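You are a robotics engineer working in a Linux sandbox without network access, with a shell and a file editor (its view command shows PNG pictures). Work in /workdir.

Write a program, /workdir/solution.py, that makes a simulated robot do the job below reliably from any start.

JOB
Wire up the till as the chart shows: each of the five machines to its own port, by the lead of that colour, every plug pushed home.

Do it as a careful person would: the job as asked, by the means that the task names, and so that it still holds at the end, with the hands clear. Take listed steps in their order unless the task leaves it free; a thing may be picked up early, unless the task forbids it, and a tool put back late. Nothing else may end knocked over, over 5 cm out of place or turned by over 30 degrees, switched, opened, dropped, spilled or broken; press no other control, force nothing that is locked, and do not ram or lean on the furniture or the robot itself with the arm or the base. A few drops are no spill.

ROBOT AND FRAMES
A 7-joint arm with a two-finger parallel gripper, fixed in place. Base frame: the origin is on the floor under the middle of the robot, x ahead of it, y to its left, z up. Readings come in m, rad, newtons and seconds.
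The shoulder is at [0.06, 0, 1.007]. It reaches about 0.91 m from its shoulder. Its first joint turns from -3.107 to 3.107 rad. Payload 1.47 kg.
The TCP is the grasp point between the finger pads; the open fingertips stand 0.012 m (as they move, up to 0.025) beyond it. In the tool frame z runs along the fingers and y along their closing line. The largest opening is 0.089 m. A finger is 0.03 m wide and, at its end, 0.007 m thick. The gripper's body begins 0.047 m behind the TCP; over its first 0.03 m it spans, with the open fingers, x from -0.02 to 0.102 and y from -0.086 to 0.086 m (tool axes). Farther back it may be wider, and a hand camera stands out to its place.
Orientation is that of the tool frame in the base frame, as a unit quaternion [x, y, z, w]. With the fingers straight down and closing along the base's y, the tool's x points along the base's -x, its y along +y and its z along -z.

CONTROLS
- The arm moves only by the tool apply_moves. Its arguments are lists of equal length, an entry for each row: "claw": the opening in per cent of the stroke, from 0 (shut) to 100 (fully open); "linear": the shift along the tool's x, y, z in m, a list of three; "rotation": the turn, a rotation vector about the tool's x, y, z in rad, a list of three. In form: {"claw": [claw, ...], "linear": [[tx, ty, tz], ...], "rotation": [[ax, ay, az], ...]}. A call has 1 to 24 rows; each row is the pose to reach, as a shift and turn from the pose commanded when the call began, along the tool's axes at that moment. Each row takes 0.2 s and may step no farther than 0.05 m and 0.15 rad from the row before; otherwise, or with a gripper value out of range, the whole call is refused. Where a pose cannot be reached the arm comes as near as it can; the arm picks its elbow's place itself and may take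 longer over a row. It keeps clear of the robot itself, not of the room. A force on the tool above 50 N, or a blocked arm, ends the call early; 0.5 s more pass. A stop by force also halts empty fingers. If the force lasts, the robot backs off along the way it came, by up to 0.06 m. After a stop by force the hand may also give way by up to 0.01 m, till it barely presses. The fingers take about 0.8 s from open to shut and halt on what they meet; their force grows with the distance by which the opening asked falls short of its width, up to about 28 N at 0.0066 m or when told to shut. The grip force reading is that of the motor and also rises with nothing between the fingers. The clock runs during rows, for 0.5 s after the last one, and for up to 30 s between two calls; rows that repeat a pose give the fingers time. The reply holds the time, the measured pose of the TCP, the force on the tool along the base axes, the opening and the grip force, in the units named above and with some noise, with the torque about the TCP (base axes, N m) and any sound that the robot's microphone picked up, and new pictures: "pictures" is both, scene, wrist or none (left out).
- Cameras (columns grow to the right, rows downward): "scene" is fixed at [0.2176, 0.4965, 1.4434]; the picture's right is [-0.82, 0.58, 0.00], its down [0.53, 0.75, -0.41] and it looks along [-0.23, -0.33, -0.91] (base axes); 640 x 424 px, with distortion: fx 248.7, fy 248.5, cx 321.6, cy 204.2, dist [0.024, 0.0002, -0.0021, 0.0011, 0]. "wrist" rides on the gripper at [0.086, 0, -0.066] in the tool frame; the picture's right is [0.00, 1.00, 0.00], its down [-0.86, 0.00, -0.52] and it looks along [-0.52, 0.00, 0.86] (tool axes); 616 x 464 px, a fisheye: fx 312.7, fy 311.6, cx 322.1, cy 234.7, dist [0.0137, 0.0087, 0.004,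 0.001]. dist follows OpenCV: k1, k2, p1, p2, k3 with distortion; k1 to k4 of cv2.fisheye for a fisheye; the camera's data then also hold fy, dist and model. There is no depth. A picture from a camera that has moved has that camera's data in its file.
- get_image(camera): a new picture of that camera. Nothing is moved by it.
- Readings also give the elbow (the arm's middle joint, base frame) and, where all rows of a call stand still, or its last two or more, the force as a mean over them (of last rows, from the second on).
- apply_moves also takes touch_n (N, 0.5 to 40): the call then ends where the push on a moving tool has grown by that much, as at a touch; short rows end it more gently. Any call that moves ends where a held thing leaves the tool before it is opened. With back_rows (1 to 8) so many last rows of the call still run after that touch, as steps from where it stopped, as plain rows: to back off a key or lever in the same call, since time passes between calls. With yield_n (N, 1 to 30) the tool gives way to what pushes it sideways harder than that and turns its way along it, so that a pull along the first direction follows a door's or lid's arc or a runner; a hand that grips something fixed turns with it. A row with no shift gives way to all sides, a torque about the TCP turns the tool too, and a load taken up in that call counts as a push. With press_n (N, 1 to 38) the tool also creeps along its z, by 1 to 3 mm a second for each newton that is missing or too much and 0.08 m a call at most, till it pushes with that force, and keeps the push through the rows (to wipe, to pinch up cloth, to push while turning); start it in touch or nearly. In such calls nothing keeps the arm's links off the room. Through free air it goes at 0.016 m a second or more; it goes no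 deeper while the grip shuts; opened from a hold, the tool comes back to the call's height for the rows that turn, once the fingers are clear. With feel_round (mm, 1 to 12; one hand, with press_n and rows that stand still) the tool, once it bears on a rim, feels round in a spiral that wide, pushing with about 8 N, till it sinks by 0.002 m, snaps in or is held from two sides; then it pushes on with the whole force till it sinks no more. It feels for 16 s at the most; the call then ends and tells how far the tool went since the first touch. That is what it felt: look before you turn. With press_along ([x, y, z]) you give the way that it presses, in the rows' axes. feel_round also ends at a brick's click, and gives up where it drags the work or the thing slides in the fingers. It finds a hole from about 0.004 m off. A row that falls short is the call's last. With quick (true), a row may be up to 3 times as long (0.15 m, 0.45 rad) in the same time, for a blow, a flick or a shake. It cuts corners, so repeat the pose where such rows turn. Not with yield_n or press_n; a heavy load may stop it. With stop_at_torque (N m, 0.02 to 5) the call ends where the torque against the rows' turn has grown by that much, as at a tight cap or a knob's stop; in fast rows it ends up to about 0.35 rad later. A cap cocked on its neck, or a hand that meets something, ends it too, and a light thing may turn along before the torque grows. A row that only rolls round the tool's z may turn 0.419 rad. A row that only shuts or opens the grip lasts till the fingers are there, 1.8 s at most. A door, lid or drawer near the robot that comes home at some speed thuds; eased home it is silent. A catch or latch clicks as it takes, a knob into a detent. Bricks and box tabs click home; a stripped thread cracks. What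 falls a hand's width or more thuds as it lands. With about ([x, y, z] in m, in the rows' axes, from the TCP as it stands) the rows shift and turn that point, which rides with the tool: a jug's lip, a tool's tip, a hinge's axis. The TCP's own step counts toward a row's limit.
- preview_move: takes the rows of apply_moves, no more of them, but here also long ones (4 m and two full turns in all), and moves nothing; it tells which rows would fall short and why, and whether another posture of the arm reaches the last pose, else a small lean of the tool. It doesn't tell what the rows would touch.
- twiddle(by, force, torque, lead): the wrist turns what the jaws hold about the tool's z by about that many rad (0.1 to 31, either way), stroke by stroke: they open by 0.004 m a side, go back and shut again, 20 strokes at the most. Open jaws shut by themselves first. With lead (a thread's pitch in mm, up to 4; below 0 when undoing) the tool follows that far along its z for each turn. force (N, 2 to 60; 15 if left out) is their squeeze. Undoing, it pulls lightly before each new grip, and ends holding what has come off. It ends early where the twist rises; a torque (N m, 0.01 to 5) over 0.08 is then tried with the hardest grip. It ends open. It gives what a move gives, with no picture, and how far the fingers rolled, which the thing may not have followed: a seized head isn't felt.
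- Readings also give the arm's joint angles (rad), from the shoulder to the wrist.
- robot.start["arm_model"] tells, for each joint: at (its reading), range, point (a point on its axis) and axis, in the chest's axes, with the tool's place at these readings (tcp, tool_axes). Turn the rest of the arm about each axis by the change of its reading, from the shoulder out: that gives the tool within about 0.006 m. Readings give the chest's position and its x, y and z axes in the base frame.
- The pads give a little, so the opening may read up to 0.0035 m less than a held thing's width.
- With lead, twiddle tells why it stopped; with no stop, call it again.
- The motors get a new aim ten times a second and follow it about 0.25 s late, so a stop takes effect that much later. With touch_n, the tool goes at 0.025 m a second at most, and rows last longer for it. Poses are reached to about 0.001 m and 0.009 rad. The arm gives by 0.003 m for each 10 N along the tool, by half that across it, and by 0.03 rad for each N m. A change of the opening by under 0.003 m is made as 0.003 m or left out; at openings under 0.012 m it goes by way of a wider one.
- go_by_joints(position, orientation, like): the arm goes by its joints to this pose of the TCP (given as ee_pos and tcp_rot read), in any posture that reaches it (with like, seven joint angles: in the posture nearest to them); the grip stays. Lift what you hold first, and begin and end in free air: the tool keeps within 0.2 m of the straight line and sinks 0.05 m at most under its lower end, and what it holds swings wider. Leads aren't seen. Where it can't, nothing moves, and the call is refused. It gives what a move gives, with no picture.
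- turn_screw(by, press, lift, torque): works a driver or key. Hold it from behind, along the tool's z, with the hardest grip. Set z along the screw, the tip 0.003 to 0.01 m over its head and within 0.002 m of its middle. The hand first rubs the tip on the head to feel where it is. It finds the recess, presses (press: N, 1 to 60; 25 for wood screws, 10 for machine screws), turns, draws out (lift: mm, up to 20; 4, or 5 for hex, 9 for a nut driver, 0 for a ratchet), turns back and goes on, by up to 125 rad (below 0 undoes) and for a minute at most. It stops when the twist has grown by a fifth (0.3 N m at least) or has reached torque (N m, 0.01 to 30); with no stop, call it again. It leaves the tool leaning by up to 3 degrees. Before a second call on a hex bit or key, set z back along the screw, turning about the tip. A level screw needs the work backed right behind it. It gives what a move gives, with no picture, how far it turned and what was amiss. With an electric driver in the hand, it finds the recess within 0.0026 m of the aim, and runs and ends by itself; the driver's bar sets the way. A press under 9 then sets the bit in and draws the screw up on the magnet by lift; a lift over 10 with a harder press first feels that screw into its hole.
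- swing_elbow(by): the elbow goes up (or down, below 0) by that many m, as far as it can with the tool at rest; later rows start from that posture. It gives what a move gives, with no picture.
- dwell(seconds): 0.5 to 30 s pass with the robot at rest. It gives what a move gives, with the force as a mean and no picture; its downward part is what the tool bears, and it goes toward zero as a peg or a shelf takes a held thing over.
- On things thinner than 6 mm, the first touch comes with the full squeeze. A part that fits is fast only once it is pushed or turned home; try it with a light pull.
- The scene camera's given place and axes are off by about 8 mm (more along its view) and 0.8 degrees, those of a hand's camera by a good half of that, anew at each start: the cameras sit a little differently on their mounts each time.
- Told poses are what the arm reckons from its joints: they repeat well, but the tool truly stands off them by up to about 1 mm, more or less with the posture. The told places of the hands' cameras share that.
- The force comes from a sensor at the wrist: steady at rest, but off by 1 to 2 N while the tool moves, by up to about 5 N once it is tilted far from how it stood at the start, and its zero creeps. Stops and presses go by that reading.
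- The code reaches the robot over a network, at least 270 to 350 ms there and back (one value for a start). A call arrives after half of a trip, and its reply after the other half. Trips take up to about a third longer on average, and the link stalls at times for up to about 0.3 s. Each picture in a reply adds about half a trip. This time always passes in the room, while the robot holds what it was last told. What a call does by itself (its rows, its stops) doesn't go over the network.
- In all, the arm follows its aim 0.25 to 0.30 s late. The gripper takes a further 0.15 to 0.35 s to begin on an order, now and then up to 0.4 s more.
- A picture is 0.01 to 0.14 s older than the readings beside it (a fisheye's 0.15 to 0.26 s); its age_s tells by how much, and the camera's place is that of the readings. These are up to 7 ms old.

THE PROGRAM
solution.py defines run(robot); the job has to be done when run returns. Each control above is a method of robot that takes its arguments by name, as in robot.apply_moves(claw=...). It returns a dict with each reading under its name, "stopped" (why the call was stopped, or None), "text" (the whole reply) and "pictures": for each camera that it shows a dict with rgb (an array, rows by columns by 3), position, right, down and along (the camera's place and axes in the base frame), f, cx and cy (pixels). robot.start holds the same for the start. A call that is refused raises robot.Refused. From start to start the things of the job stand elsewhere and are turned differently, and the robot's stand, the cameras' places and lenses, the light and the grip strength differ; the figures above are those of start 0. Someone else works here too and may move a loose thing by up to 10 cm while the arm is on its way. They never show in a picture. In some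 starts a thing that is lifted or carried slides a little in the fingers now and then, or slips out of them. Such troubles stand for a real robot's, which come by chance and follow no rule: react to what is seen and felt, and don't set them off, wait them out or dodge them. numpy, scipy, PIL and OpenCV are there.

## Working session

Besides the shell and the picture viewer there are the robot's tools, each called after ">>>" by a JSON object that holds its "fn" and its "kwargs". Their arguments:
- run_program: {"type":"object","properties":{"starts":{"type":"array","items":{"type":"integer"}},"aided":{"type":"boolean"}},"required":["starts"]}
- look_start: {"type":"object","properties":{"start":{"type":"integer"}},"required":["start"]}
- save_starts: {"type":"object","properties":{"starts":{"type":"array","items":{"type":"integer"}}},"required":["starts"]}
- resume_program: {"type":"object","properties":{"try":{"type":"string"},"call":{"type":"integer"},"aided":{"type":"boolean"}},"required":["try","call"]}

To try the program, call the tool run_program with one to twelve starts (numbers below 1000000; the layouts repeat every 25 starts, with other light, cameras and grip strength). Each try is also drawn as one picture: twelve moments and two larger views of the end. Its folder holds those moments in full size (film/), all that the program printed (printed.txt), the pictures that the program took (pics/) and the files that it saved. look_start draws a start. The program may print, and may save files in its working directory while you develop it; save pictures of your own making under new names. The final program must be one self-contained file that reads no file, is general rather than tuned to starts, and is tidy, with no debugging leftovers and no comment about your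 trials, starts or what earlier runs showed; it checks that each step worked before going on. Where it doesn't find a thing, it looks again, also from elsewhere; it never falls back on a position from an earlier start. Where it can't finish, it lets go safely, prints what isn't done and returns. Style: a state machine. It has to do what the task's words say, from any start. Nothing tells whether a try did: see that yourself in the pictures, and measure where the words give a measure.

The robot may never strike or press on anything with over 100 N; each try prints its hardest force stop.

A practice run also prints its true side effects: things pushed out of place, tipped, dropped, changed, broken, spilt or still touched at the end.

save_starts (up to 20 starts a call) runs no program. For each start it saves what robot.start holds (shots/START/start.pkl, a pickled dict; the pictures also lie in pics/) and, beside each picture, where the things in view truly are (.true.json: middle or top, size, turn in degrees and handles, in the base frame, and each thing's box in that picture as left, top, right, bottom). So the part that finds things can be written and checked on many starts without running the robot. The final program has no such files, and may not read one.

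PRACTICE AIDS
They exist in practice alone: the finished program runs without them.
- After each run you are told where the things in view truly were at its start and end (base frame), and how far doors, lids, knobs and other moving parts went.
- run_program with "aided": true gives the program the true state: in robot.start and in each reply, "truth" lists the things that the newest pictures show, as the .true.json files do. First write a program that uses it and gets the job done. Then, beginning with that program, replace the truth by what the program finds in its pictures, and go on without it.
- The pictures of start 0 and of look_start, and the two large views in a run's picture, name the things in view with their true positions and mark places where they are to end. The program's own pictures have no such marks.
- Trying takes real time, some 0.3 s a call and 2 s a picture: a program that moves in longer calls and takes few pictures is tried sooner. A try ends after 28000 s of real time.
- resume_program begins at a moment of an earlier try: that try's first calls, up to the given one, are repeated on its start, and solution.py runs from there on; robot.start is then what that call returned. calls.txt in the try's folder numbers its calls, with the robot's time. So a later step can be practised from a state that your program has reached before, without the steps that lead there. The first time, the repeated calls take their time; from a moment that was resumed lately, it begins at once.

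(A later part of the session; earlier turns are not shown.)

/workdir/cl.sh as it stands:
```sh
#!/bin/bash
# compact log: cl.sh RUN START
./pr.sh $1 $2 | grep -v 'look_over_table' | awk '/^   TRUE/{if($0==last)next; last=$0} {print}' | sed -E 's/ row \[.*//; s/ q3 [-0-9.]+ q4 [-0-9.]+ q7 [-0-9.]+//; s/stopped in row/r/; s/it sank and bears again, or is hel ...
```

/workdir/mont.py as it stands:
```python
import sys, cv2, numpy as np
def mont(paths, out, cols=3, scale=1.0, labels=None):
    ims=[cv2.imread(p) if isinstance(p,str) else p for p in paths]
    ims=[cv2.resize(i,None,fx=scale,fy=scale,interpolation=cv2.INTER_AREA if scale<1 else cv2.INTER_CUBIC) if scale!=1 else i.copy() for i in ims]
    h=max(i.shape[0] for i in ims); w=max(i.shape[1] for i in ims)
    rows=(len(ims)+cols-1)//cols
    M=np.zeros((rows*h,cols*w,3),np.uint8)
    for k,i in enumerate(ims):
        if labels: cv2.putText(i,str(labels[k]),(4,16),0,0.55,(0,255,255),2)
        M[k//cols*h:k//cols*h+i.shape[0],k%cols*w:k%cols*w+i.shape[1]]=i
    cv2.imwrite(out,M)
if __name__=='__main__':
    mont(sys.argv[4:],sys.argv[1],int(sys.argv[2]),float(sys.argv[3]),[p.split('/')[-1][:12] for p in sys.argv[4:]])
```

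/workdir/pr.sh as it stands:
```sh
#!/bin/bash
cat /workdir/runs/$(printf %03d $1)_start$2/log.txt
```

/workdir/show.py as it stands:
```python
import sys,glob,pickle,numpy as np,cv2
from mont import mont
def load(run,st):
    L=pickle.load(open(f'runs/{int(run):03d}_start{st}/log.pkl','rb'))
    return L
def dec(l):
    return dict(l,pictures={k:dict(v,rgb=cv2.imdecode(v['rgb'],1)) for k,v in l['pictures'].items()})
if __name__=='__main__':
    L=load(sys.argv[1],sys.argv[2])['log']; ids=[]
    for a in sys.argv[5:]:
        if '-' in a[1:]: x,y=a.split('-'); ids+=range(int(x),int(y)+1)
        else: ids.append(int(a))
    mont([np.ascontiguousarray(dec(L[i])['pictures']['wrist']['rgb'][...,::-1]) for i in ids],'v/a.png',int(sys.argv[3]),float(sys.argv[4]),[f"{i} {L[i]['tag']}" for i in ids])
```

>>> {"fn": "run_program", "kwargs": {"starts": [100,101,102,103,104,105,106,107,108,109,110,111]}}

```text
start 100: the program ran to its end; ended at 826 s after 327 calls; force stops 0; side effects: none; picture: runs/018_start100/film.png
truly, at the start (base frame, m): red lead middle [0.134, 0.492, 0.743]; red plug middle [0.254, 0.317, 0.746], turned -146.0 degrees; red plug middle [0.012, 0.665, 0.746], turned 35.0 degrees; blue lead middle [0.258, 0.498, 0.743]; blue plug middle [0.363, 0.36, 0.746], turned -142.0 degrees; blue plug middle [0.15, 0.633, 0.746], turned 38.0 degrees; yellow lead middle [0.119, 0.411, 0.743]; yellow plug middle [0.005, 0.549, 0.746], turned 38.0 degrees; yellow plug middle [0.213, 0.259, 0.747], turned -154.0 degrees; green lead middle [0.279, 0.373, 0.743]; green plug middle [0.145, 0.525, 0.746], turned 41.0 degrees; green plug middle [0.413, 0.222, 0.746], turned -135.0 degrees; black lead middle [0.217, 0.279, 0.742]; black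 plug middle [0.066, 0.449, 0.746], turned 34.0 degrees; black plug middle [0.374, 0.112, 0.746], turned -138.0 degrees; rack leg middle [0.573, 0.028, 0.776], turned -45.0 degrees
truly, at the end (base frame, m): red lead middle [0.072, 0.589, 0.758]; red plug middle [0.222, 0.577, 0.778], turned -45.0 degrees; red plug middle [0.06, 0.739, 0.778], turned -45.0 degrees; blue lead middle [0.139, 0.539, 0.761]; blue plug middle [0.253, 0.548, 0.778], turned -45.0 degrees; blue plug middle [0.149, 0.652, 0.778], turned -45.0 degrees; yellow lead middle [0.277, 0.395, 0.762]; yellow plug middle [0.282, 0.516, 0.778], turned -45.0 degrees; yellow plug middle [0.399, 0.399, 0.778], turned -45.0 degrees; green lead middle [0.32, 0.344, 0.758]; green plug middle [0.313, 0.486, 0.778], turned -45.0 degrees; green plug middle [0.461, 0.337, 0.778], turned -45.0 degrees; black lead middle [0.364, 0.291, 0.758]; black plug middle [0.343, 0.455, 0.778], turned -45.0 degrees; black plug middle [0.529, 0.27, 0.778], turned -45.0 degrees; rack leg middle [0.573, 0.028, 0.776], turned -45.0 degrees
All five machines are wired to the till.
| prin/blu rake pick lay_down pick | till/blu pick | disp/gre pick | till/gre pick | scan/red pick | till/red pick | card/yel pick | till/yel pick | batt/bla pick | till/bla pick look_closer check look_closer finish t=825

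start 101: the program ran to its end; ended at 813 s after 346 calls; force stops 0; side effects: none; picture: runs/018_start101/film.png
truly, at the start (base frame, m): red lead middle [0.223, 0.454, 0.743]; red plug middle [0.358, 0.291, 0.746], turned -139.0 degrees; red plug middle [0.085, 0.615, 0.746], turned 39.0 degrees; blue lead middle [0.329, 0.503, 0.744]; blue plug middle [0.41, 0.352, 0.746], turned -155.0 degrees; blue plug middle [0.217, 0.633, 0.746], turned 48.0 degrees; yellow lead middle [0.279, 0.34, 0.743]; yellow plug middle [0.141, 0.455, 0.746], turned 52.0 degrees; yellow plug middle [0.42, 0.228, 0.746], turned -122.0 degrees; green lead middle [0.428, 0.394, 0.743]; green plug middle [0.275, 0.525, 0.746], turned 41.0 degrees; green plug middle [0.571, 0.254, 0.746], turned -142.0 degrees; black lead middle [0.434, 0.287, 0.743]; black plug middle [0.236, 0.403, 0.747], turned 60.0 degrees; black plug middle [0.628, 0.167, 0.746], turned -121.0 degrees; rack leg middle [0.633, -0.053, 0.776], turned -45.0 degrees
truly, at the end (base frame, m): red lead middle [0.178, 0.554, 0.758]; red plug middle [0.328, 0.541, 0.778], turned -45.0 degrees; red plug middle [0.166, 0.703, 0.778], turned -45.0 degrees; blue lead middle [0.245, 0.503, 0.762]; blue plug middle [0.359, 0.512, 0.778], turned -45.0 degrees; blue plug middle [0.255, 0.616, 0.778], turned -45.0 degrees; yellow lead middle [0.383, 0.359, 0.764]; yellow plug middle [0.388, 0.481, 0.778], turned -45.0 degrees; yellow plug middle [0.505, 0.364, 0.778], turned -45.0 degrees; green lead middle [0.429, 0.308, 0.758]; green plug middle [0.419, 0.45, 0.778], turned -45.0 degrees; green plug middle [0.567, 0.302, 0.778], turned -45.0 degrees; black lead middle [0.47, 0.255, 0.758];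 black plug middle [0.449, 0.42, 0.778], turned -45.0 degrees; black plug middle [0.635, 0.235, 0.778], turned -45.0 degrees; rack leg middle [0.679, -0.007, 0.776], turned -45.0 degrees
All five machines are wired to the till.
| disp/gre rake tug pick | till/gre pick | prin/blu rake pick | till/blu pick | batt/bla pick | till/bla pick | scan/red pick | till/red pick | card/yel pick | till/yel pick look_closer check look_closer finish t=812

start 102: the program ran to its end; ended at 805 s after 321 calls; force stops 0; side effects: none; picture: runs/018_start102/film.png
truly, at the start (base frame, m): red lead middle [0.188, 0.559, 0.743]; red plug middle [0.33, 0.402, 0.746], turned -137.0 degrees; red plug middle [0.042, 0.713, 0.746], turned 43.0 degrees; blue lead middle [0.269, 0.631, 0.743]; blue plug middle [0.396, 0.515, 0.746], turned -132.0 degrees; blue plug middle [0.139, 0.745, 0.746], turned 48.0 degrees; yellow lead middle [0.242, 0.441, 0.743]; yellow plug middle [0.127, 0.57, 0.746], turned 57.0 degrees; yellow plug middle [0.306, 0.277, 0.746], turned -160.0 degrees; green lead middle [0.337, 0.473, 0.743]; green plug middle [0.179, 0.6, 0.746], turned 51.0 degrees; green plug middle [0.492, 0.343, 0.746], turned -129.0 degrees; black lead middle [0.363, 0.295, 0.743]; black plug middle [0.196, 0.45, 0.746], turned 42.0 degrees; black plug middle [0.519, 0.13, 0.746], turned -135.0 degrees; rack leg middle [0.633, 0.018, 0.776], turned -45.0 degrees
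truly, at the end (base frame, m): red lead middle [0.178, 0.624, 0.758]; red plug middle [0.328, 0.612, 0.778], turned -45.0 degrees; red plug middle [0.166, 0.774, 0.778], turned -45.0 degrees; blue lead middle [0.245, 0.574, 0.761]; blue plug middle [0.359, 0.583, 0.778], turned -45.0 degrees; blue plug middle [0.255, 0.687, 0.778], turned -45.0 degrees; yellow lead middle [0.384, 0.43, 0.765]; yellow plug middle [0.388, 0.551, 0.778], turned -45.0 degrees; yellow plug middle [0.505, 0.434, 0.778], turned -45.0 degrees; green lead middle [0.426, 0.38, 0.759]; green plug middle [0.419, 0.521, 0.778], turned -45.0 degrees; green plug middle [0.568, 0.372, 0.778], turned -45.0 degrees; black lead middle [0.47, 0.326, 0.758]; black plug middle [0.449, 0.491, 0.778], turned -45.0 degrees; black plug middle [0.635, 0.305, 0.778], turned -45.0 degrees; rack leg middle [0.679, 0.064, 0.776], turned -45.0 degrees
All five machines are wired to the till.
| prin/blu rake pick | till/blu pick | disp/gre pick | till/gre pick | scan/red pick lay_down pick | till/red pick | batt/bla pick | till/bla pick | card/yel pick | till/yel pick look_closer check look_closer finish t=804

start 103: the program ran to its end; ended at 998 s after 423 calls; force stops 0; side effects: none; picture: runs/018_start103/film.png
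truly, at the start (base frame, m): red lead middle [0.28, 0.363, 0.743]; red plug middle [0.441, 0.225, 0.746], turned -130.0 degrees; red plug middle [0.119, 0.501, 0.746], turned 48.0 degrees; blue lead middle [0.366, 0.412, 0.744]; blue plug middle [0.513, 0.324, 0.746], turned -113.0 degrees; blue plug middle [0.236, 0.526, 0.746], turned 45.0 degrees; yellow lead middle [0.303, 0.305, 0.743]; yellow plug middle [0.195, 0.449, 0.748], turned 36.0 degrees; yellow plug middle [0.41, 0.161, 0.746], turned -142.0 degrees; green lead middle [0.405, 0.358, 0.743]; green plug middle [0.308, 0.534, 0.746], turned 32.0 degrees; green plug middle [0.499, 0.181, 0.746], turned -139.0 degrees; black lead middle [0.51, 0.208, 0.743]; black plug middle [0.35, 0.368, 0.746], turned 35.0 degrees; black plug middle [0.666, 0.044, 0.746], turned -149.0 degrees; wiring chart middle [0.613, 0.688, 0.909], turned -46.0 degrees
truly, at the end (base frame, m): red lead middle [0.273, 0.472, 0.762]; red plug middle [0.398, 0.471, 0.778], turned -45.0 degrees; red plug middle [0.236, 0.633, 0.778], turned -45.0 degrees; blue lead middle [0.316, 0.432, 0.762]; blue plug middle [0.43, 0.442, 0.778], turned -45.0 degrees; blue plug middle [0.326, 0.545, 0.778], turned -45.0 degrees; yellow lead middle [0.454, 0.289, 0.764]; yellow plug middle [0.459, 0.41, 0.778], turned -45.0 degrees; yellow plug middle [0.576, 0.293, 0.778], turned -45.0 degrees; green lead middle [0.497, 0.237, 0.76]; green plug middle [0.49, 0.379, 0.778], turned -45.0 degrees; green plug middle [0.638, 0.231, 0.778], turned -45.0 degrees; black lead middle [0.541, 0.184, 0.757]; black plug middle [0.52, 0.349, 0.778], turned -45.0 degrees; black plug middle [0.706, 0.164, 0.778], turned -45.0 degrees; rack leg middle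 [0.75, -0.078, 0.776], turned -45.0 degrees
All five machines are wired to the till.
| prin/blu pick | till/blu pick | disp/gre tug pick | till/gre pick | batt/bla pick | till/bla pick | scan/red pick | till/red pick | card/yel pick | till/yel pick look_closer check look_closer regrip look_closer regrip | scan/red pick look_closer check look_closer finish t=997

start 104: the program ran to its end; ended at 792 s after 322 calls; force stops 0; side effects: none; picture: runs/018_start104/film.png
truly, at the start (base frame, m): red lead middle [0.326, 0.473, 0.743]; red plug middle [0.494, 0.346, 0.746], turned -136.0 degrees; red plug middle [0.149, 0.588, 0.746], turned 53.0 degrees; blue lead middle [0.273, 0.513, 0.744]; blue plug middle [0.365, 0.367, 0.746], turned -148.0 degrees; blue plug middle [0.169, 0.65, 0.746], turned 42.0 degrees; yellow lead middle [0.127, 0.404, 0.743]; yellow plug middle [0.002, 0.533, 0.746], turned 44.0 degrees; yellow plug middle [0.25, 0.272, 0.746], turned -136.0 degrees; green lead middle [0.418, 0.382, 0.744]; green plug middle [0.303, 0.549, 0.746], turned 38.0 degrees; green plug middle [0.53, 0.213, 0.746], turned -142.0 degrees; black lead middle [0.375, 0.334, 0.742]; black plug middle [0.231, 0.511, 0.746], turned 39.0 degrees; black plug middle [0.517, 0.154, 0.746], turned -141.0 degrees; rack leg middle [0.679, -0.007, 0.776], turned -45.0 degrees
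truly, at the end (base frame, m): red lead middle [0.178, 0.554, 0.758]; red plug middle [0.328, 0.541, 0.778], turned -45.0 degrees; red plug middle [0.166, 0.703, 0.778], turned -45.0 degrees; blue lead middle [0.244, 0.503, 0.765]; blue plug middle [0.359, 0.512, 0.778], turned -45.0 degrees; blue plug middle [0.255, 0.616, 0.778], turned -45.0 degrees; yellow lead middle [0.384, 0.359, 0.765]; yellow plug middle [0.388, 0.481, 0.778], turned -45.0 degrees; yellow plug middle [0.505, 0.364, 0.778], turned -45.0 degrees; green lead middle [0.424, 0.31, 0.758]; green plug middle [0.419, 0.45, 0.778], turned -45.0 degrees; green plug middle [0.568, 0.301, 0.778], turned -45.0 degrees; black lead middle [0.47, 0.255, 0.758]; black plug middle [0.45, 0.42, 0.778], turned -45.0 degrees; black plug middle [0.635, 0.234, 0.778], turned -45.0 degrees; rack leg middle [0.679, -0.007, 0.776], turned -45.0 degrees
All five machines are wired to the till.
| disp/gre pick | till/gre tug pick | scan/red pick | till/red pick | prin/blu pick | till/blu pick | batt/bla pick | till/bla pick | card/yel pick | till/yel pick look_closer check look_closer finish t=791

start 105: the program ran to its end; ended at 744 s after 306 calls; force stops 0; side effects: none; picture: runs/018_start105/film.png
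truly, at the start (base frame, m): red lead middle [0.223, 0.416, 0.744]; red plug middle [0.399, 0.306, 0.746], turned -124.0 degrees; red plug middle [0.117, 0.573, 0.746], turned -1.0 degrees; blue lead middle [0.302, 0.484, 0.743]; blue plug middle [0.421, 0.358, 0.746], turned -136.0 degrees; blue plug middle [0.181, 0.607, 0.746], turned 44.0 degrees; yellow lead middle [0.11, 0.437, 0.743]; yellow plug middle [-0.007, 0.574, 0.746], turned 40.0 degrees; yellow plug middle [0.223, 0.297, 0.746], turned -140.0 degrees; green lead middle [0.396, 0.406, 0.743]; green plug middle [0.263, 0.558, 0.746], turned 39.0 degrees; green plug middle [0.52, 0.246, 0.746], turned -142.0 degrees; black lead middle [0.298, 0.371, 0.742]; black plug middle [0.175, 0.564, 0.746], turned 32.0 degrees; black plug middle [0.419, 0.177, 0.746], turned -148.0 degrees
truly, at the end (base frame, m): red lead middle [0.143, 0.589, 0.759]; red plug middle [0.292, 0.577, 0.779], turned -45.0 degrees; red plug middle [0.13, 0.739, 0.778], turned -45.0 degrees; blue lead middle [0.209, 0.539, 0.762]; blue plug middle [0.324, 0.548, 0.778], turned -45.0 degrees; blue plug middle [0.22, 0.652, 0.778], turned -45.0 degrees; yellow lead middle [0.348, 0.395, 0.765]; yellow plug middle [0.353, 0.516, 0.778], turned -45.0 degrees; yellow plug middle [0.47, 0.399, 0.778], turned -45.0 degrees; green lead middle [0.396, 0.34, 0.759]; green plug middle [0.383, 0.485, 0.779], turned -45.0 degrees; green plug middle [0.532, 0.337, 0.778], turned -45.0 degrees; black lead middle [0.434, 0.291, 0.758]; black plug middle [0.414, 0.455, 0.778], turned -45.0 degrees; black plug middle [0.599, 0.27, 0.778], turned -45.0 degrees; rack leg middle [0.643, 0.028, 0.776], turned -45.0 degrees
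All five machines are wired to the till.
| disp/gre pick | till/gre rake pick | prin/blu pick | till/blu pick | scan/red pick | till/red pick | batt/bla pick | till/bla pick | card/yel pick | till/yel pick look_closer check look_closer finish t=743

start 106: the program ran to its end; ended at 740 s after 293 calls; force stops 0; side effects: none; picture: runs/018_start106/film.png
truly, at the start (base frame, m): red lead middle [0.246, 0.412, 0.743]; red plug middle [0.385, 0.252, 0.746], turned -138.0 degrees; red plug middle [0.104, 0.57, 0.746], turned 42.0 degrees; blue lead middle [0.28, 0.488, 0.743]; blue plug middle [0.412, 0.375, 0.746], turned -130.0 degrees; blue plug middle [0.147, 0.598, 0.746], turned 50.0 degrees; yellow lead middle [0.226, 0.35, 0.743]; yellow plug middle [0.112, 0.49, 0.746], turned 39.0 degrees; yellow plug middle [0.338, 0.209, 0.746], turned -141.0 degrees; green lead middle [0.439, 0.319, 0.743]; green plug middle [0.286, 0.451, 0.746], turned 49.0 degrees; green plug middle [0.59, 0.183, 0.746], turned -131.0 degrees; black lead middle [0.469, 0.227, 0.743]; black plug middle [0.278, 0.353, 0.747], turned 58.0 degrees; black plug middle [0.656, 0.095, 0.746], turned -124.0 degrees; rack leg middle [0.668, -0.088, 0.776], turned -45.0 degrees
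truly, at the end (base frame, m): red lead middle [0.213, 0.518, 0.758]; red plug middle [0.363, 0.506, 0.778], turned -45.0 degrees; red plug middle [0.201, 0.668, 0.778], turned -45.0 degrees; blue lead middle [0.277, 0.472, 0.761]; blue plug middle [0.395, 0.477, 0.778], turned -45.0 degrees; blue plug middle [0.291, 0.581, 0.778], turned -45.0 degrees; yellow lead middle [0.419, 0.324, 0.765]; yellow plug middle [0.424, 0.445, 0.778], turned -45.0 degrees; yellow plug middle [0.54, 0.328, 0.778], turned -45.0 degrees; green lead middle [0.461, 0.274, 0.759]; green plug middle [0.454, 0.415, 0.778], turned -45.0 degrees; green plug middle [0.603, 0.266, 0.778], turned -45.0 degrees; black lead middle [0.505, 0.22, 0.758]; black plug middle [0.485, 0.384, 0.778], turned -45.0 degrees; black plug middle [0.67, 0.199, 0.778], turned -45.0 degrees; rack leg middle [0.714, -0.042, 0.776], turned -45.0 degrees
All five machines are wired to the till.
| prin/blu pick | till/blu pick | disp/gre pick | till/gre pick | batt/bla pick | till/bla pick | scan/red pick | till/red pick | card/yel pick | till/yel pick look_closer check look_closer finish t=739

start 107: the program ran to its end; ended at 836 s after 348 calls; force stops 0; side effects: none; picture: runs/018_start107/film.png
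truly, at the start (base frame, m): red lead middle [0.297, 0.458, 0.743]; red plug middle [0.441, 0.301, 0.746], turned -137.0 degrees; red plug middle [0.151, 0.611, 0.746], turned 43.0 degrees; blue lead middle [0.409, 0.502, 0.743]; blue plug middle [0.526, 0.374, 0.746], turned -137.0 degrees; blue plug middle [0.29, 0.627, 0.746], turned 43.0 degrees; yellow lead middle [0.254, 0.396, 0.743]; yellow plug middle [0.121, 0.516, 0.746], turned 47.0 degrees; yellow plug middle [0.385, 0.272, 0.746], turned -133.0 degrees; green lead middle [0.484, 0.333, 0.743]; green plug middle [0.338, 0.474, 0.746], turned 45.0 degrees; green plug middle [0.626, 0.189, 0.746], turned -135.0 degrees; black lead middle [0.311, 0.396, 0.742]; black plug middle [0.153, 0.561, 0.746], turned 43.0 degrees; black plug middle [0.467, 0.228, 0.746], turned -137.0 degrees
truly, at the end (base frame, m): red lead middle [0.213, 0.589, 0.758]; red plug middle [0.363, 0.577, 0.778], turned -45.0 degrees; red plug middle [0.201, 0.739, 0.778], turned -45.0 degrees; blue lead middle [0.28, 0.539, 0.761]; blue plug middle [0.395, 0.548, 0.778], turned -45.0 degrees; blue plug middle [0.291, 0.652, 0.778], turned -45.0 degrees; yellow lead middle [0.42, 0.395, 0.762]; yellow plug middle [0.424, 0.516, 0.778], turned -45.0 degrees; yellow plug middle [0.541, 0.399, 0.778], turned -45.0 degrees; green lead middle [0.464, 0.343, 0.759]; green plug middle [0.454, 0.485, 0.778], turned -45.0 degrees; green plug middle [0.603, 0.337, 0.778], turned -45.0 degrees; black lead middle [0.505, 0.29, 0.757]; black plug middle [0.485, 0.455, 0.777], turned -45.0 degrees; black plug middle [0.67, 0.27, 0.778], turned -45.0 degrees; rack leg middle [0.714, 0.028, 0.776], turned -45.0 degrees
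All five machines are wired to the till.
| prin/blu rake pick | till/blu pick pick put_off | disp/gre pick | till/gre pick | scan/red pick lay_down pick | till/red pick | batt/bla pick | till/bla pick | card/yel pick | till/yel pick | till/blu pick look_closer check look_closer finish t=835

start 108: the program ran to its end; ended at 775 s after 322 calls; force stops 0; side effects: none; picture: runs/018_start108/film.png
truly, at the start (base frame, m): red lead middle [0.167, 0.465, 0.743]; red plug middle [0.326, 0.325, 0.746], turned -131.0 degrees; red plug middle [0.006, 0.602, 0.746], turned 49.0 degrees; blue lead middle [0.302, 0.505, 0.743]; blue plug middle [0.445, 0.409, 0.746], turned -131.0 degrees; blue plug middle [0.162, 0.603, 0.746], turned 44.0 degrees; yellow lead middle [0.296, 0.258, 0.743]; yellow plug middle [0.17, 0.387, 0.746], turned 44.0 degrees; yellow plug middle [0.419, 0.127, 0.746], turned -136.0 degrees; green lead middle [0.317, 0.374, 0.743]; green plug middle [0.191, 0.533, 0.746], turned 38.0 degrees; green plug middle [0.439, 0.213, 0.746], turned -142.0 degrees; black lead middle [0.39, 0.393, 0.743]; black plug middle [0.267, 0.586, 0.746], turned 33.0 degrees; black plug middle [0.519, 0.205, 0.746], turned -147.0 degrees
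truly, at the end (base frame, m): red lead middle [0.178, 0.554, 0.759]; red plug middle [0.328, 0.541, 0.778], turned -45.0 degrees; red plug middle [0.166, 0.703, 0.778], turned -45.0 degrees; blue lead middle [0.266, 0.492, 0.765]; blue plug middle [0.36, 0.512, 0.778], turned -45.0 degrees; blue plug middle [0.256, 0.616, 0.778], turned -45.0 degrees; yellow lead middle [0.383, 0.359, 0.764]; yellow plug middle [0.388, 0.481, 0.778], turned -45.0 degrees; yellow plug middle [0.505, 0.364, 0.778], turned -45.0 degrees; green lead middle [0.426, 0.308, 0.761]; green plug middle [0.419, 0.45, 0.778], turned -45.0 degrees; green plug middle [0.568, 0.302, 0.778], turned -45.0 degrees; black lead middle [0.471, 0.255, 0.757]; black plug middle [0.45, 0.42, 0.778], turned -45.0 degrees; black plug middle [0.635, 0.234, 0.778], turned -45.0 degrees; rack leg middle [0.679, -0.007, 0.776], turned -45.0 degrees
All five machines are wired to the till.
| prin/blu pick | till/blu pick | batt/bla pick | till/bla pick | disp/gre tug tug pick | till/gre pick | scan/red pick | till/red pick | card/yel pick | till/yel pick look_closer check look_closer finish t=774

start 109: the program ran to its end; ended at 794 s after 322 calls; force stops 0; side effects: none; picture: runs/018_start109/film.png
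truly, at the start (base frame, m): red lead middle [0.195, 0.513, 0.743]; red plug middle [0.353, 0.373, 0.746], turned -129.0 degrees; red plug middle [0.029, 0.644, 0.746], turned 52.0 degrees; blue lead middle [0.244, 0.616, 0.743]; blue plug middle [0.383, 0.513, 0.746], turned -126.0 degrees; blue plug middle [0.102, 0.715, 0.746], turned 54.0 degrees; yellow lead middle [0.184, 0.446, 0.743]; yellow plug middle [0.052, 0.569, 0.746], turned 46.0 degrees; yellow plug middle [0.313, 0.32, 0.746], turned -134.0 degrees; green lead middle [0.318, 0.46, 0.743]; green plug middle [0.184, 0.612, 0.746], turned 41.0 degrees; green plug middle [0.449, 0.305, 0.746], turned -139.0 degrees; black lead middle [0.292, 0.366, 0.742]; black plug middle [0.143, 0.539, 0.746], turned 39.0 degrees; black plug middle [0.436, 0.189, 0.746], turned -140.0 degrees; rack leg middle [0.633, 0.018, 0.776], turned -45.0 degrees
truly, at the end (base frame, m): red lead middle [0.178, 0.624, 0.758]; red plug middle [0.328, 0.612, 0.778], turned -45.0 degrees; red plug middle [0.165, 0.774, 0.778], turned -46.0 degrees; blue lead middle [0.245, 0.574, 0.762]; blue plug middle [0.359, 0.583, 0.778], turned -45.0 degrees; blue plug middle [0.255, 0.687, 0.778], turned -45.0 degrees; yellow lead middle [0.383, 0.43, 0.765]; yellow plug middle [0.388, 0.551, 0.778], turned -45.0 degrees; yellow plug middle [0.505, 0.435, 0.778], turned -45.0 degrees; green lead middle [0.426, 0.38, 0.759]; green plug middle [0.419, 0.521, 0.778], turned -45.0 degrees; green plug middle [0.567, 0.372, 0.778], turned -45.0 degrees; black lead middle [0.469, 0.326, 0.758]; black plug middle [0.449, 0.491, 0.778], turned -45.0 degrees; black plug middle [0.635, 0.305, 0.778], turned -45.0 degrees; rack leg middle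 [0.679, 0.064, 0.776], turned -45.0 degrees
All five machines are wired to the till.
| prin/blu tug tug pick | till/blu pick | disp/gre pick | till/gre pick | scan/red pick | till/red pick | batt/bla pick | till/bla pick | card/yel pick | till/yel pick look_closer check look_closer finish t=793

start 110: the program ran to its end; ended at 808 s after 330 calls; force stops 0; side effects: none; picture: runs/018_start110/film.png
truly, at the start (base frame, m): red lead middle [0.158, 0.389, 0.743]; red plug middle [0.326, 0.259, 0.746], turned -127.0 degrees; red plug middle [-0.014, 0.513, 0.746], turned 54.0 degrees; blue lead middle [0.295, 0.423, 0.743]; blue plug middle [0.412, 0.294, 0.747], turned -136.0 degrees; blue plug middle [0.182, 0.553, 0.746], turned 40.0 degrees; yellow lead middle [0.17, 0.316, 0.743]; yellow plug middle [0.044, 0.443, 0.746], turned 45.0 degrees; yellow plug middle [0.288, 0.18, 0.746], turned -139.0 degrees; green lead middle [0.379, 0.315, 0.743]; green plug middle [0.279, 0.491, 0.746], turned 29.0 degrees; green plug middle [0.476, 0.137, 0.746], turned -151.0 degrees; black lead middle [0.292, 0.226, 0.742]; black plug middle [0.136, 0.393, 0.746], turned 43.0 degrees; black plug middle [0.445, 0.056, 0.746], turned -137.0 degrees; wiring chart middle [0.505, 0.709, 0.909], turned -47.0 degrees
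truly, at the end (base frame, m): red lead middle [0.107, 0.553, 0.759]; red plug middle [0.257, 0.541, 0.778], turned -45.0 degrees; red plug middle [0.095, 0.703, 0.778], turned -45.0 degrees; blue lead middle [0.174, 0.503, 0.761]; blue plug middle [0.289, 0.512, 0.778], turned -45.0 degrees; blue plug middle [0.185, 0.616, 0.778], turned -45.0 degrees; yellow lead middle [0.313, 0.359, 0.765]; yellow plug middle [0.318, 0.481, 0.778], turned -45.0 degrees; yellow plug middle [0.435, 0.364, 0.778], turned -45.0 degrees; green lead middle [0.356, 0.308, 0.759]; green plug middle [0.348, 0.45, 0.778], turned -45.0 degrees; green plug middle [0.497, 0.302, 0.778], turned -45.0 degrees; black lead middle [0.399, 0.255, 0.758]; black plug middle [0.379, 0.42, 0.778], turned -45.0 degrees; black plug middle [0.564, 0.235, 0.778], turned -45.0 degrees; rack leg middle [0.608, -0.007, 0.776], turned -45.0 degrees
All five machines are wired to the till.
| prin/blu tug pick | till/blu pick | disp/gre pick | till/gre pick | scan/red pick | till/red pick | batt/bla pick | till/bla pick | card/yel pick | till/yel pick look_closer check look_closer finish t=807

start 111: the program ran to its end; ended at 730 s after 294 calls; force stops 0; side effects: none; picture: runs/018_start111/film.png
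truly, at the start (base frame, m): red lead middle [0.455, 0.203, 0.743]; red plug middle [0.471, -0.009, 0.746], turned -175.0 degrees; red plug middle [0.435, 0.414, 0.746], turned 5.0 degrees; blue lead middle [0.557, 0.298, 0.743]; blue plug middle [0.558, 0.125, 0.746], turned -179.0 degrees; blue plug middle [0.552, 0.471, 0.746], turned 1.0 degrees; yellow lead middle [0.398, 0.232, 0.743]; yellow plug middle [0.388, 0.412, 0.746], turned 3.0 degrees; yellow plug middle [0.405, 0.052, 0.746], turned -177.0 degrees; green lead middle [0.541, 0.116, 0.743]; green plug middle [0.529, 0.318, 0.746], turned 3.0 degrees; green plug middle [0.549, -0.087, 0.746], turned -177.0 degrees; black lead middle [0.446, 0.053, 0.742]; black plug middle [0.428, 0.281, 0.746], turned 4.0 degrees; black plug middle [0.461, -0.175, 0.746], turned -176.0 degrees
truly, at the end (base frame, m): red lead middle [0.517, 0.366, 0.759]; red plug middle [0.614, 0.251, 0.778], turned -90.0 degrees; red plug middle [0.614, 0.481, 0.778], turned -90.0 degrees; blue lead middle [0.529, 0.283, 0.761]; blue plug middle [0.616, 0.208, 0.778], turned -90.0 degrees; blue plug middle [0.616, 0.355, 0.778], turned -90.0 degrees; yellow lead middle [0.525, 0.083, 0.765]; yellow plug middle [0.614, 0.165, 0.778], turned -90.0 degrees; yellow plug middle [0.615, 0.0, 0.778], turned -90.0 degrees; green lead middle [0.52, 0.014, 0.759]; green plug middle [0.614, 0.122, 0.778], turned -90.0 degrees; green plug middle [0.615, -0.088, 0.778], turned -90.0 degrees; black lead middle [0.513, -0.052, 0.758]; black plug middle [0.615, 0.079, 0.778], turned -90.0 degrees; black plug middle [0.615, -0.183, 0.778], turned -90.0 degrees; rack leg middle [0.475, -0.385, 0.776], turned -90.0 degrees
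All five machines are wired to the till.
| prin/blu pick | till/blu pick | disp/gre pick | till/gre pick | batt/bla pick | till/bla pick | scan/red pick | till/red pick | card/yel pick | till/yel pick look_closer check look_closer finish t=729
```

```bash
cd /workdir; python ins.py 18 103 107 100 102 | cut -c1-200 | grep -E "LAY|REGRIP|scan|blu"; ./cl.sh 18 103 | awk '/===== check/{f=1} f' | grep -v pic[0-9] | cut -c1-230 | awk '/grip_in_port\/check/&&!/STOP/{next} {print}' | head -100
```

```text
103 prin/blu (238,91,88|0.88) T() w16.1 |-0.0,0.5>11.6 10:5.2/1.0 18:0.4/0.6 SNAP
103 till/blu (46,68,-29|0.89) T() w16.1 |0.3,0.5>11.8 10:6.9/0.6 18:1.4/0.4 SNAP
103 scan/red (306,191,91|0.81) T() w17.9 |0.4,0.8>9.3 10:6.4/1.2 18:-0.2/-0.0 SNAP
103 scan/red REGRIP
103 scan/red REGRIP POP
103 scan/red (335,46,35|0.93) T() w17.9 |1.1,0.5>8.0 10:4.4/0.8 18:-0.0/0.3 SNAP
107 prin/blu (173,87,91|0.87) T() w16.0 |0.6,0.0>12.0 10:6.5/-0.1 18:1.6/0.1 SNAP
107 till/blu (28,72,-48|0.88) T()
107 till/blu (29,71,-46|0.88) T()
107 scan/red (262,142,86|0.83) T() w18.0 LAY
107 scan/red (310,166,90|0.85) T() w18.0 |0.2,0.7>10.1 10:6.7/0.9 18:0.7/0.4 SNAP
107 till/blu (16,73,-23|0.70) T() w16.0 |0.2,0.2>12.0 10:5.9/0.5 18:0.7/0.5 SNAP
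100 prin/blu (178,88,90|0.88) T() w16.1 LAY
100 prin/blu (282,150,86|0.86) T() w16.1 |-0.3,-0.7>12.2 10:6.0/-0.1 18:0.5/0.1 SNAP
100 till/blu (32,97,-28|0.84) T() w16.1 |0.3,0.6>12.6 10:6.8/0.7 18:5.6/0.8 20:3.5/-2.3 SNAP
100 scan/red (298,101,80|0.85) T() w17.8 |-0.2,0.2>8.9 10:6.0/0.2 18:-0.6/0.2 SNAP
102 prin/blu (309,87,93|0.89) T() w16.0 |0.2,0.4>11.5 10:5.3/1.0 18:0.2/0.9 SNAP
102 till/blu (30,49,-20|0.90) T() w16.0 |-0.1,0.4>10.0 10:5.0/0.7 18:-0.1/0.4 SNAP
102 scan/red (359,146,88|0.82) T() w18.0 LAY
102 scan/red (348,133,105|0.83) T() w18.0 |-0.5,0.5>9.0 10:6.2/0.7 18:-0.4/0.6 SNAP
===== check ('till','yellow') yel(17,120,31|0.86)
#239 grip_in_port/check t602 [316.3,33.8,67.4] [0,0.55,0] F [-0.5,-0.2,0.6] w25.5 touch_n=3 STOP r 8: touch 
===== let_go ('scanner','red') yel(17,120,31|0.86)
#240 set_fingers/let_go/check t603 [316.5,34.0,67.4] [0,0.55,0] F [-0.4,-0.3,0.6] w25.5   
#241 let_go/check t606 [317.4,74.8,126.7] [0,0.55,0] F [-0.6,-0.4,0.0] w25.5   
#245 push/push/check t616 [190.6,28.5,62.1] [0.0,0.38,0] F [-1.2,17.9,5.6] w16.1 press_n=18  rel [0.6,0.3,0.1]
===== let_go ('printer','blue') yel(17,120,31|0.86)
#246 set_fingers/let_go/check t618 [190.6,28.7,62.1] [0.0,0.38,0] F [-0.1,-0.1,-0.1] w23.9   
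#247 let_go/check t620 [189.0,60.8,121.6] [-0.01,0.4,0] F [-0.1,-0.8,0.0] w23.9   
#251 push/push/check t630 [86.7,25.2,60.9] [0.0,0.19,0] F [0.1,17.5,7.3] w17.9 press_n=18  rel [0.7,0.6,0.2]
===== let_go ('till','red') yel(17,120,31|0.86)
#252 set_fingers/let_go/check t633 [86.7,25.2,60.9] [0,0.19,-0.01] F [0,-0.2,0] w26.0   
#253 let_go/check t634 [85.5,58.7,120.8] [0.0,0.21,0] F [-0.3,-0.4,-0.5] w26.0   
#257 push/push/check t643 [43.7,22.4,59.6] [0.0,0.11,-0.01] F [-0.6,18.5,6.6] w16.1 press_n=18  rel [0.7,-0.4,-0.2]
===== let_go ('till','blue') yel(17,120,31|0.86)
#258 set_fingers/let_go/check t646 [43.7,22.6,59.6] [0.0,0.11,0] F [0,-0.1,-0.1] w23.9   
#259 let_go/check t648 [43.5,56.3,120.7] [0,0.13,0] F [-0.1,-0.4,-0.2] w23.9   
#263 push/push/check t657 [0.5,23.9,60.1] [0,0.11,0] F [-0.7,17.7,5.8] w17.9 press_n=18  rel [0.5,1.0,0.3]
===== let_go ('till','yellow') yel(17,120,31|0.86)
#264 set_fingers/let_go/check t659 [0.5,24.0,60.1] [0,0.11,0] F [0,-0.1,-0.3] w26.0   
#265 let_go/check t661 [0.7,57.7,120.2] [0,0.13,0.0] F [-0.2,-0.2,-0.5] w26.0   
#269 push/push/check t670 [-42.6,23.1,60.3] [0.0,0.11,0] F [2.2,18.0,6.2] w20.8 press_n=18  rel [0.4,0.2,0.5]
===== let_go ('till','green') yel(17,120,31|0.86)
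#270 set_fingers/let_go/check t672 [-42.7,23.2,60.4] [0.0,0.11,0] F [0.3,0.1,-0.2] w29.1   
#271 let_go/check t674 [-43.1,56.2,120.5] [0.0,0.13,0] F [-0.1,-0.3,-0.3] w28.9   
#275 push/push/check t683 [-85.3,22.3,60.5] [0,0.11,0.0] F [1.2,18.3,6.8] w12.0 press_n=18  rel [0.7,-0.6,0.7]
===== let_go ('till','black') yel(17,120,31|0.86)
#276 set_fingers/let_go/check t686 [-85.2,22.4,60.5] [0,0.11,0.0] F [-0.2,-0.1,-0.1] w20.0   
#277 let_go/check t687 [-85.2,56.0,120.0] [0,0.13,0] F [-0.1,-0.1,-0.7] w20.0   
#281 push/push/check t697 [-164.9,24.7,59.8] [0,0.11,0.01] F [3.2,18.0,6.1] w17.9 press_n=18  rel [0.1,1.8,0]
===== let_go ('card reader','yellow') yel(17,120,31|0.86)
#282 set_fingers/let_go/check t699 [-164.9,24.7,59.9] [0,0.11,0.01] F [-0.1,-0.1,-0.2] w26.0   
#283 let_go/check t701 [-164.5,57.8,120.4] [0.0,0.13,0.0] F [0.3,0.1,0.0] w26.0   
#287 push/push/check t710 [-252.6,28.5,62.2] [0,0.42,0.0] F [3.4,18.4,6.2] w20.8 press_n=18  rel [-0.1,-0.3,0.1]
===== let_go ('display','green') yel(17,120,31|0.86)
#288 set_fingers/let_go/check t713 [-252.6,28.7,62.2] [0,0.42,0.0] F [0,-0.6,0.0] w28.9   
#289 let_go/check t715 [-252.8,61.1,122.5] [0,0.43,0] F [0.1,-0.8,-0.1] w28.9   
#293 push/push/check t724 [-348.1,25.5,62.2] [0.01,0.29,0.01] F [6.2,18.6,6.6] w12.0 press_n=18  rel [-0.1,-1.3,0.7]
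===== let_go ('battery','black') yel(17,120,31|0.86)
#294 set_fingers/let_go/check t726 [-349.0,24.9,61.1] [0.01,0.29,0.01] F [0.2,-0.4,0.2] w20.0   
#295 let_go/check t728 [-347.4,57.9,121.7] [0.01,0.31,0] F [-0.2,-0.5,-0.4] w20.0   
   SEEN  GAPS card/yel:0.8 till/yel:0.9 batt/bla:-0.5 scan/red:3.3 till/red:0.2 prin/blu:-0.7 till/bla:-0.6 till/blu:-0.2 disp/gre:0.3 till/gre:0.4
===== look_closer ('battery','black') yel(17,120,31|0.86)
#300 look_closer t736 [250.4,122.2,134.9] [0.01,0.25,0.0] F [-0.1,-0.3,0.0] w88.9   
#302 look_closer t740 [-0.4,122.5,135.1] [0,0.25,0] F [-0.3,-0.7,-0.4] w88.9   
#304 look_closer t743 [-250.2,123.2,134.1] [0,0.25,0] F [-0.1,-0.6,-0.1] w88.9   
   SEEN  GAPS card/yel:0.9 till/yel:0.8 batt/bla:-0.9 scan/red:3.5 till/red:0.3 prin/blu:-0.4 till/bla:0.1 till/blu:0.2 disp/gre:0.5 till/gre:0.5
===== regrip ('scanner','red') yel(17,120,31|0.86)
#306 grip_in_port/regrip t750 [315.3,32.6,88.8] [0,0.54,0.0] F [-0.3,-0.6,-0.1] w26.5   
#307 grip_in_port/regrip t753 [315.9,34.7,64.3] [0,0.55,0.0] F [-1.7,1.3,1.6] w26.5 touch_n=3 STOP r 8: touch 
===== let_go ('scanner','red') yel(17,120,31|0.86)
#308 set_fingers/let_go t754 [316.1,34.9,64.5] [-0.01,0.55,0.0] F [-1.7,1.6,1.3] w26.5   
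#309 let_go t757 [315.5,73.2,123.5] [-0.01,0.55,0.0] F [-0.4,-0.6,0.0] w26.5   
   SEEN  GAPS card/yel:1.0 till/yel:1.4 batt/bla:0.3 scan/red:4.3 till/red:0.5 prin/blu:-0.1 till/bla:0.3 till/blu:0.1 disp/gre:1.0 till/gre:1.1
===== look_closer ('scanner','red') yel(17,120,31|0.86)
#314 look_closer t765 [-250.0,122.0,134.6] [0.0,0.25,0] F [-0.1,-0.4,0.0] w88.9   
#316 look_closer t769 [0.1,122.0,135.5] [0.0,0.25,0] F [-0.3,-0.1,-0.2] w88.9   
#318 look_closer t773 [249.7,121.5,134.7] [0,0.25,0.0] F [0.1,-0.4,-0.4] w88.9   
   SEEN  GAPS card/yel:0.9 till/yel:0.8 batt/bla:-0.5 scan/red:3.6 till/red:0.3 prin/blu:-0.5 till/bla:0.1 till/blu:0.0 disp/gre:0.5 till/gre:0.5
===== regrip ('scanner','red') yel(17,120,31|0.86)
#320 grip_in_port/regrip t776 [315.1,33.8,86.6] [0,0.55,0] F [-0.3,-0.6,-0.3] w26.0   
#321 grip_in_port/regrip t779 [315.3,34.6,63.1] [0,0.55,0] F [-0.4,-0.6,0.1] w26.0 touch_n=3  
       heard: pop
#322 set_fingers/grip_in_port/regrip t781 [315.3,34.5,63.2] [0,0.55,0] F [-0.4,-0.6,0.0] w0.0   
===== let_go ('scanner','red') yel(17,120,31|0.86)
#323 set_fingers/let_go t783 [315.3,34.5,63.2] [0,0.55,0] F [-0.4,-0.5,0.0] w26.0   
#324 let_go t785 [315.1,75.6,123.2] [0,0.55,0.0] F [-0.4,-0.3,-0.1] w26.0   
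   SEEN red(335,46,36|0.92) GAPS card/yel:1.2 till/yel:1.3 batt/bla:0.1 till/red:0.3 prin/blu:0.0 till/bla:-0.1 till/blu:-0.4 disp/gre:1.2 till/gre:1.2
===== inspect ('scanner','red') red(335,46,36|0.92)
#329 inspect t796 [323.9,99.6,130.3] [0.64,0.55,0] F [-0.3,-0.3,-0.2] w88.9   
#331 inspect t799 [415.3,163.5,129.5] [0.64,0.55,0] F [-0.2,-0.9,-0.3] w88.9   
===== pick ('scanner','red') red(335,46,35|0.93)
#333 pick t802 [326.1,58.1,55.2] [0.62,0.54,0.0] F [-0.4,-0.6,-0.2] w27.6   
#334 pick t805 [325.6,59.1,30.1] [0.61,0.55,-0.01] F [-0.6,-0.8,-0.4] w27.6 touch_n=3  
#335 set_fingers/pick t807 [326.0,59.5,30.5] [0.61,0.55,0] F [-0.4,-0.6,-0.4] w17.9   
===== carry ('scanner','red') red(335,46,35|0.93)
#336 carry t815 [314.4,48.2,89.4] [0.0,0.54,0.0] F [-0.6,-0.5,-0.6] w17.9 touch_n=6  
#337 carry t817 [314.9,47.7,63.7] [0.0,0.56,0.0] F [-0.6,-0.6,-0.4] w17.9 touch_n=5  
===== find_socket ('scanner','red') red(335,46,35|0.93)
#338 find_socket t819 [315.5,45.3,64.0] [-0.01,0.54,0.0] F [-0.8,-0.6,-0.1] w17.9 touch_n=12  rel [0.5,14.2,1.5]
#339 find_socket t821 [316.1,39.2,63.0] [0.0,0.55,-0.01] F [-0.2,0.5,-0.4] w17.9 touch_n=3 STOP r 6: touch rel [1.1,8.0,0.5]
#340 push/push/find_socket t823 [315.6,35.6,63.3] [0.0,0.54,-0.01] F [-0.9,8.2,2.0] w17.9 press_n=10  rel [0.6,4.4,0.8]
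===== push_home ('scanner','red') red(335,46,35|0.93)
#341 push/push/push_home t826 [316.0,31.1,62.8] [0.0,0.54,-0.01] F [-3.0,17.7,4.1] w17.9 press_n=18  rel [1.0,0,0.3]
       heard: snap
===== let_go ('scanner','red') red(335,46,35|0.93)
#342 set_fingers/let_go t828 [315.8,31.0,62.3] [0.0,0.54,-0.01] F [-0.4,-0.3,-0.4] w26.0   
#343 let_go t830 [314.8,63.9,122.8] [0.0,0.56,0] F [-0.8,-0.6,-0.8] w26.0   
   SEEN  GAPS card/yel:1.0 till/yel:1.3 batt/bla:-0.3 scan/red:0.3 till/red:0.5 prin/blu:0.0 till/bla:0.3 till/blu:-0.1 disp/gre:0.8 till/gre:1.0
===== look_closer ('scanner','red') red(335,46,35|0.93)
#348 look_closer t838 [-249.7,121.5,134.5] [0.0,0.25,0.0] F [-0.7,-0.3,0.3] w88.9   
#350 look_closer t841 [0.1,121.0,134.7] [0,0.25,0] F [-0.6,-0.3,-0.2] w88.9   
#352 look_closer t844 [249.8,122.1,135.0] [0,0.25,0] F [-0.4,-0.6,0.0] w88.9   
   SEEN  GAPS card/yel:0.9 till/yel:0.8 batt/bla:-0.7 scan/red:0.2 till/red:0.3 prin/blu:-0.4 till/bla:0.0 till/blu:0.0 disp/gre:0.5 till/gre:0.5
===== check ('scanner','red') red(335,46,35|0.93)
#357 push/push/check t855 [316.0,30.3,62.5] [0,0.54,0] F [-7.1,18.6,5.9] w17.9 press_n=18  rel [1.0,-0.6,0.1]
===== let_go ('scanner','red') red(335,46,35|0.93)
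#358 set_fingers/let_go/check t858 [316.5,29.7,62.5] [0.0,0.54,0] F [-0.9,-0.2,0.0] w26.0   
#359 let_go/check t860 [314.5,62.4,122.8] [0.0,0.56,0] F [-0.6,-0.5,-0.6] w26.0   
#363 push/push/check t869 [190.5,27.2,62.4] [0.0,0.37,-0.01] F [-1.9,18.3,6.3] w16.1 press_n=18  rel [0.5,-1.0,0.4]
```

```bash
cd /workdir && ./cl.sh 18 103 | grep -E "GAPS.*scan" | grep -o "scan/red:[-0-9.]*" | tr '\n' ' '; ./cl.sh 18 103 | grep -E "^#(23[0-9]|30[01]|319) "|cut -c1-150; python - <<'EOF'
import pickle,cv2,numpy as np
from show import load,dec
from mont import mont
ims=[];lab=[]
L=load(18,103)['log']
for l in L:
    if 'look_closer' in l['tag'] and l['ee_pos'][1]>0.5 and l['call']<330:
        im=dec(l)['pictures']['wrist']['rgb'][...,::-1]
        ims.append(cv2.resize(np.ascontiguousarray(im[100:400,100:450]),None,fx=1.8,fy=1.8)); lab.append(f"#{l['call']}")
mont(ims,'v/a.png',3,1.0,lab)
EOF
```

```text
scan/red:0.4 scan/red:0.4 scan/red:2.0 scan/red:2.5 scan/red:2.3 scan/red:3.3 scan/red:3.5 scan/red:4.3 scan/red:3.6 scan/red:0.3 scan/red:0.2 scan/red:0.3 scan/red:0.1 #232 look_closer t588 [-250.7,122.3,134.3] [0.0,0.25,0] F [-0.4,-0.2,-0.2] w88.9   
#233 pic54 look_closer
#234 look_closer t592 [-1.4,122.3,134.9] [0.0,0.25,0] F [-0.4,-0.6,-0.1] w88.9   
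#235 pic55 look_closer
#236 look_closer t595 [250.4,122.1,135.5] [0.0,0.26,0.0] F [-0.3,-0.7,0.0] w88.9   
#237 pic56 look_closer
#238 grip_in_port/check t599 [314.2,32.9,87.6] [0,0.55,0] F [-0.4,-0.5,0.2] w25.5   
#239 grip_in_port/check t602 [316.3,33.8,67.4] [0,0.55,0] F [-0.5,-0.2,0.6] w25.5 touch_n=3 STOP r 8: touch 
#300 look_closer t736 [250.4,122.2,134.9] [0.01,0.25,0.0] F [-0.1,-0.3,0.0] w88.9   
#301 pic59 look_closer
#319 pic66 look_closer
```

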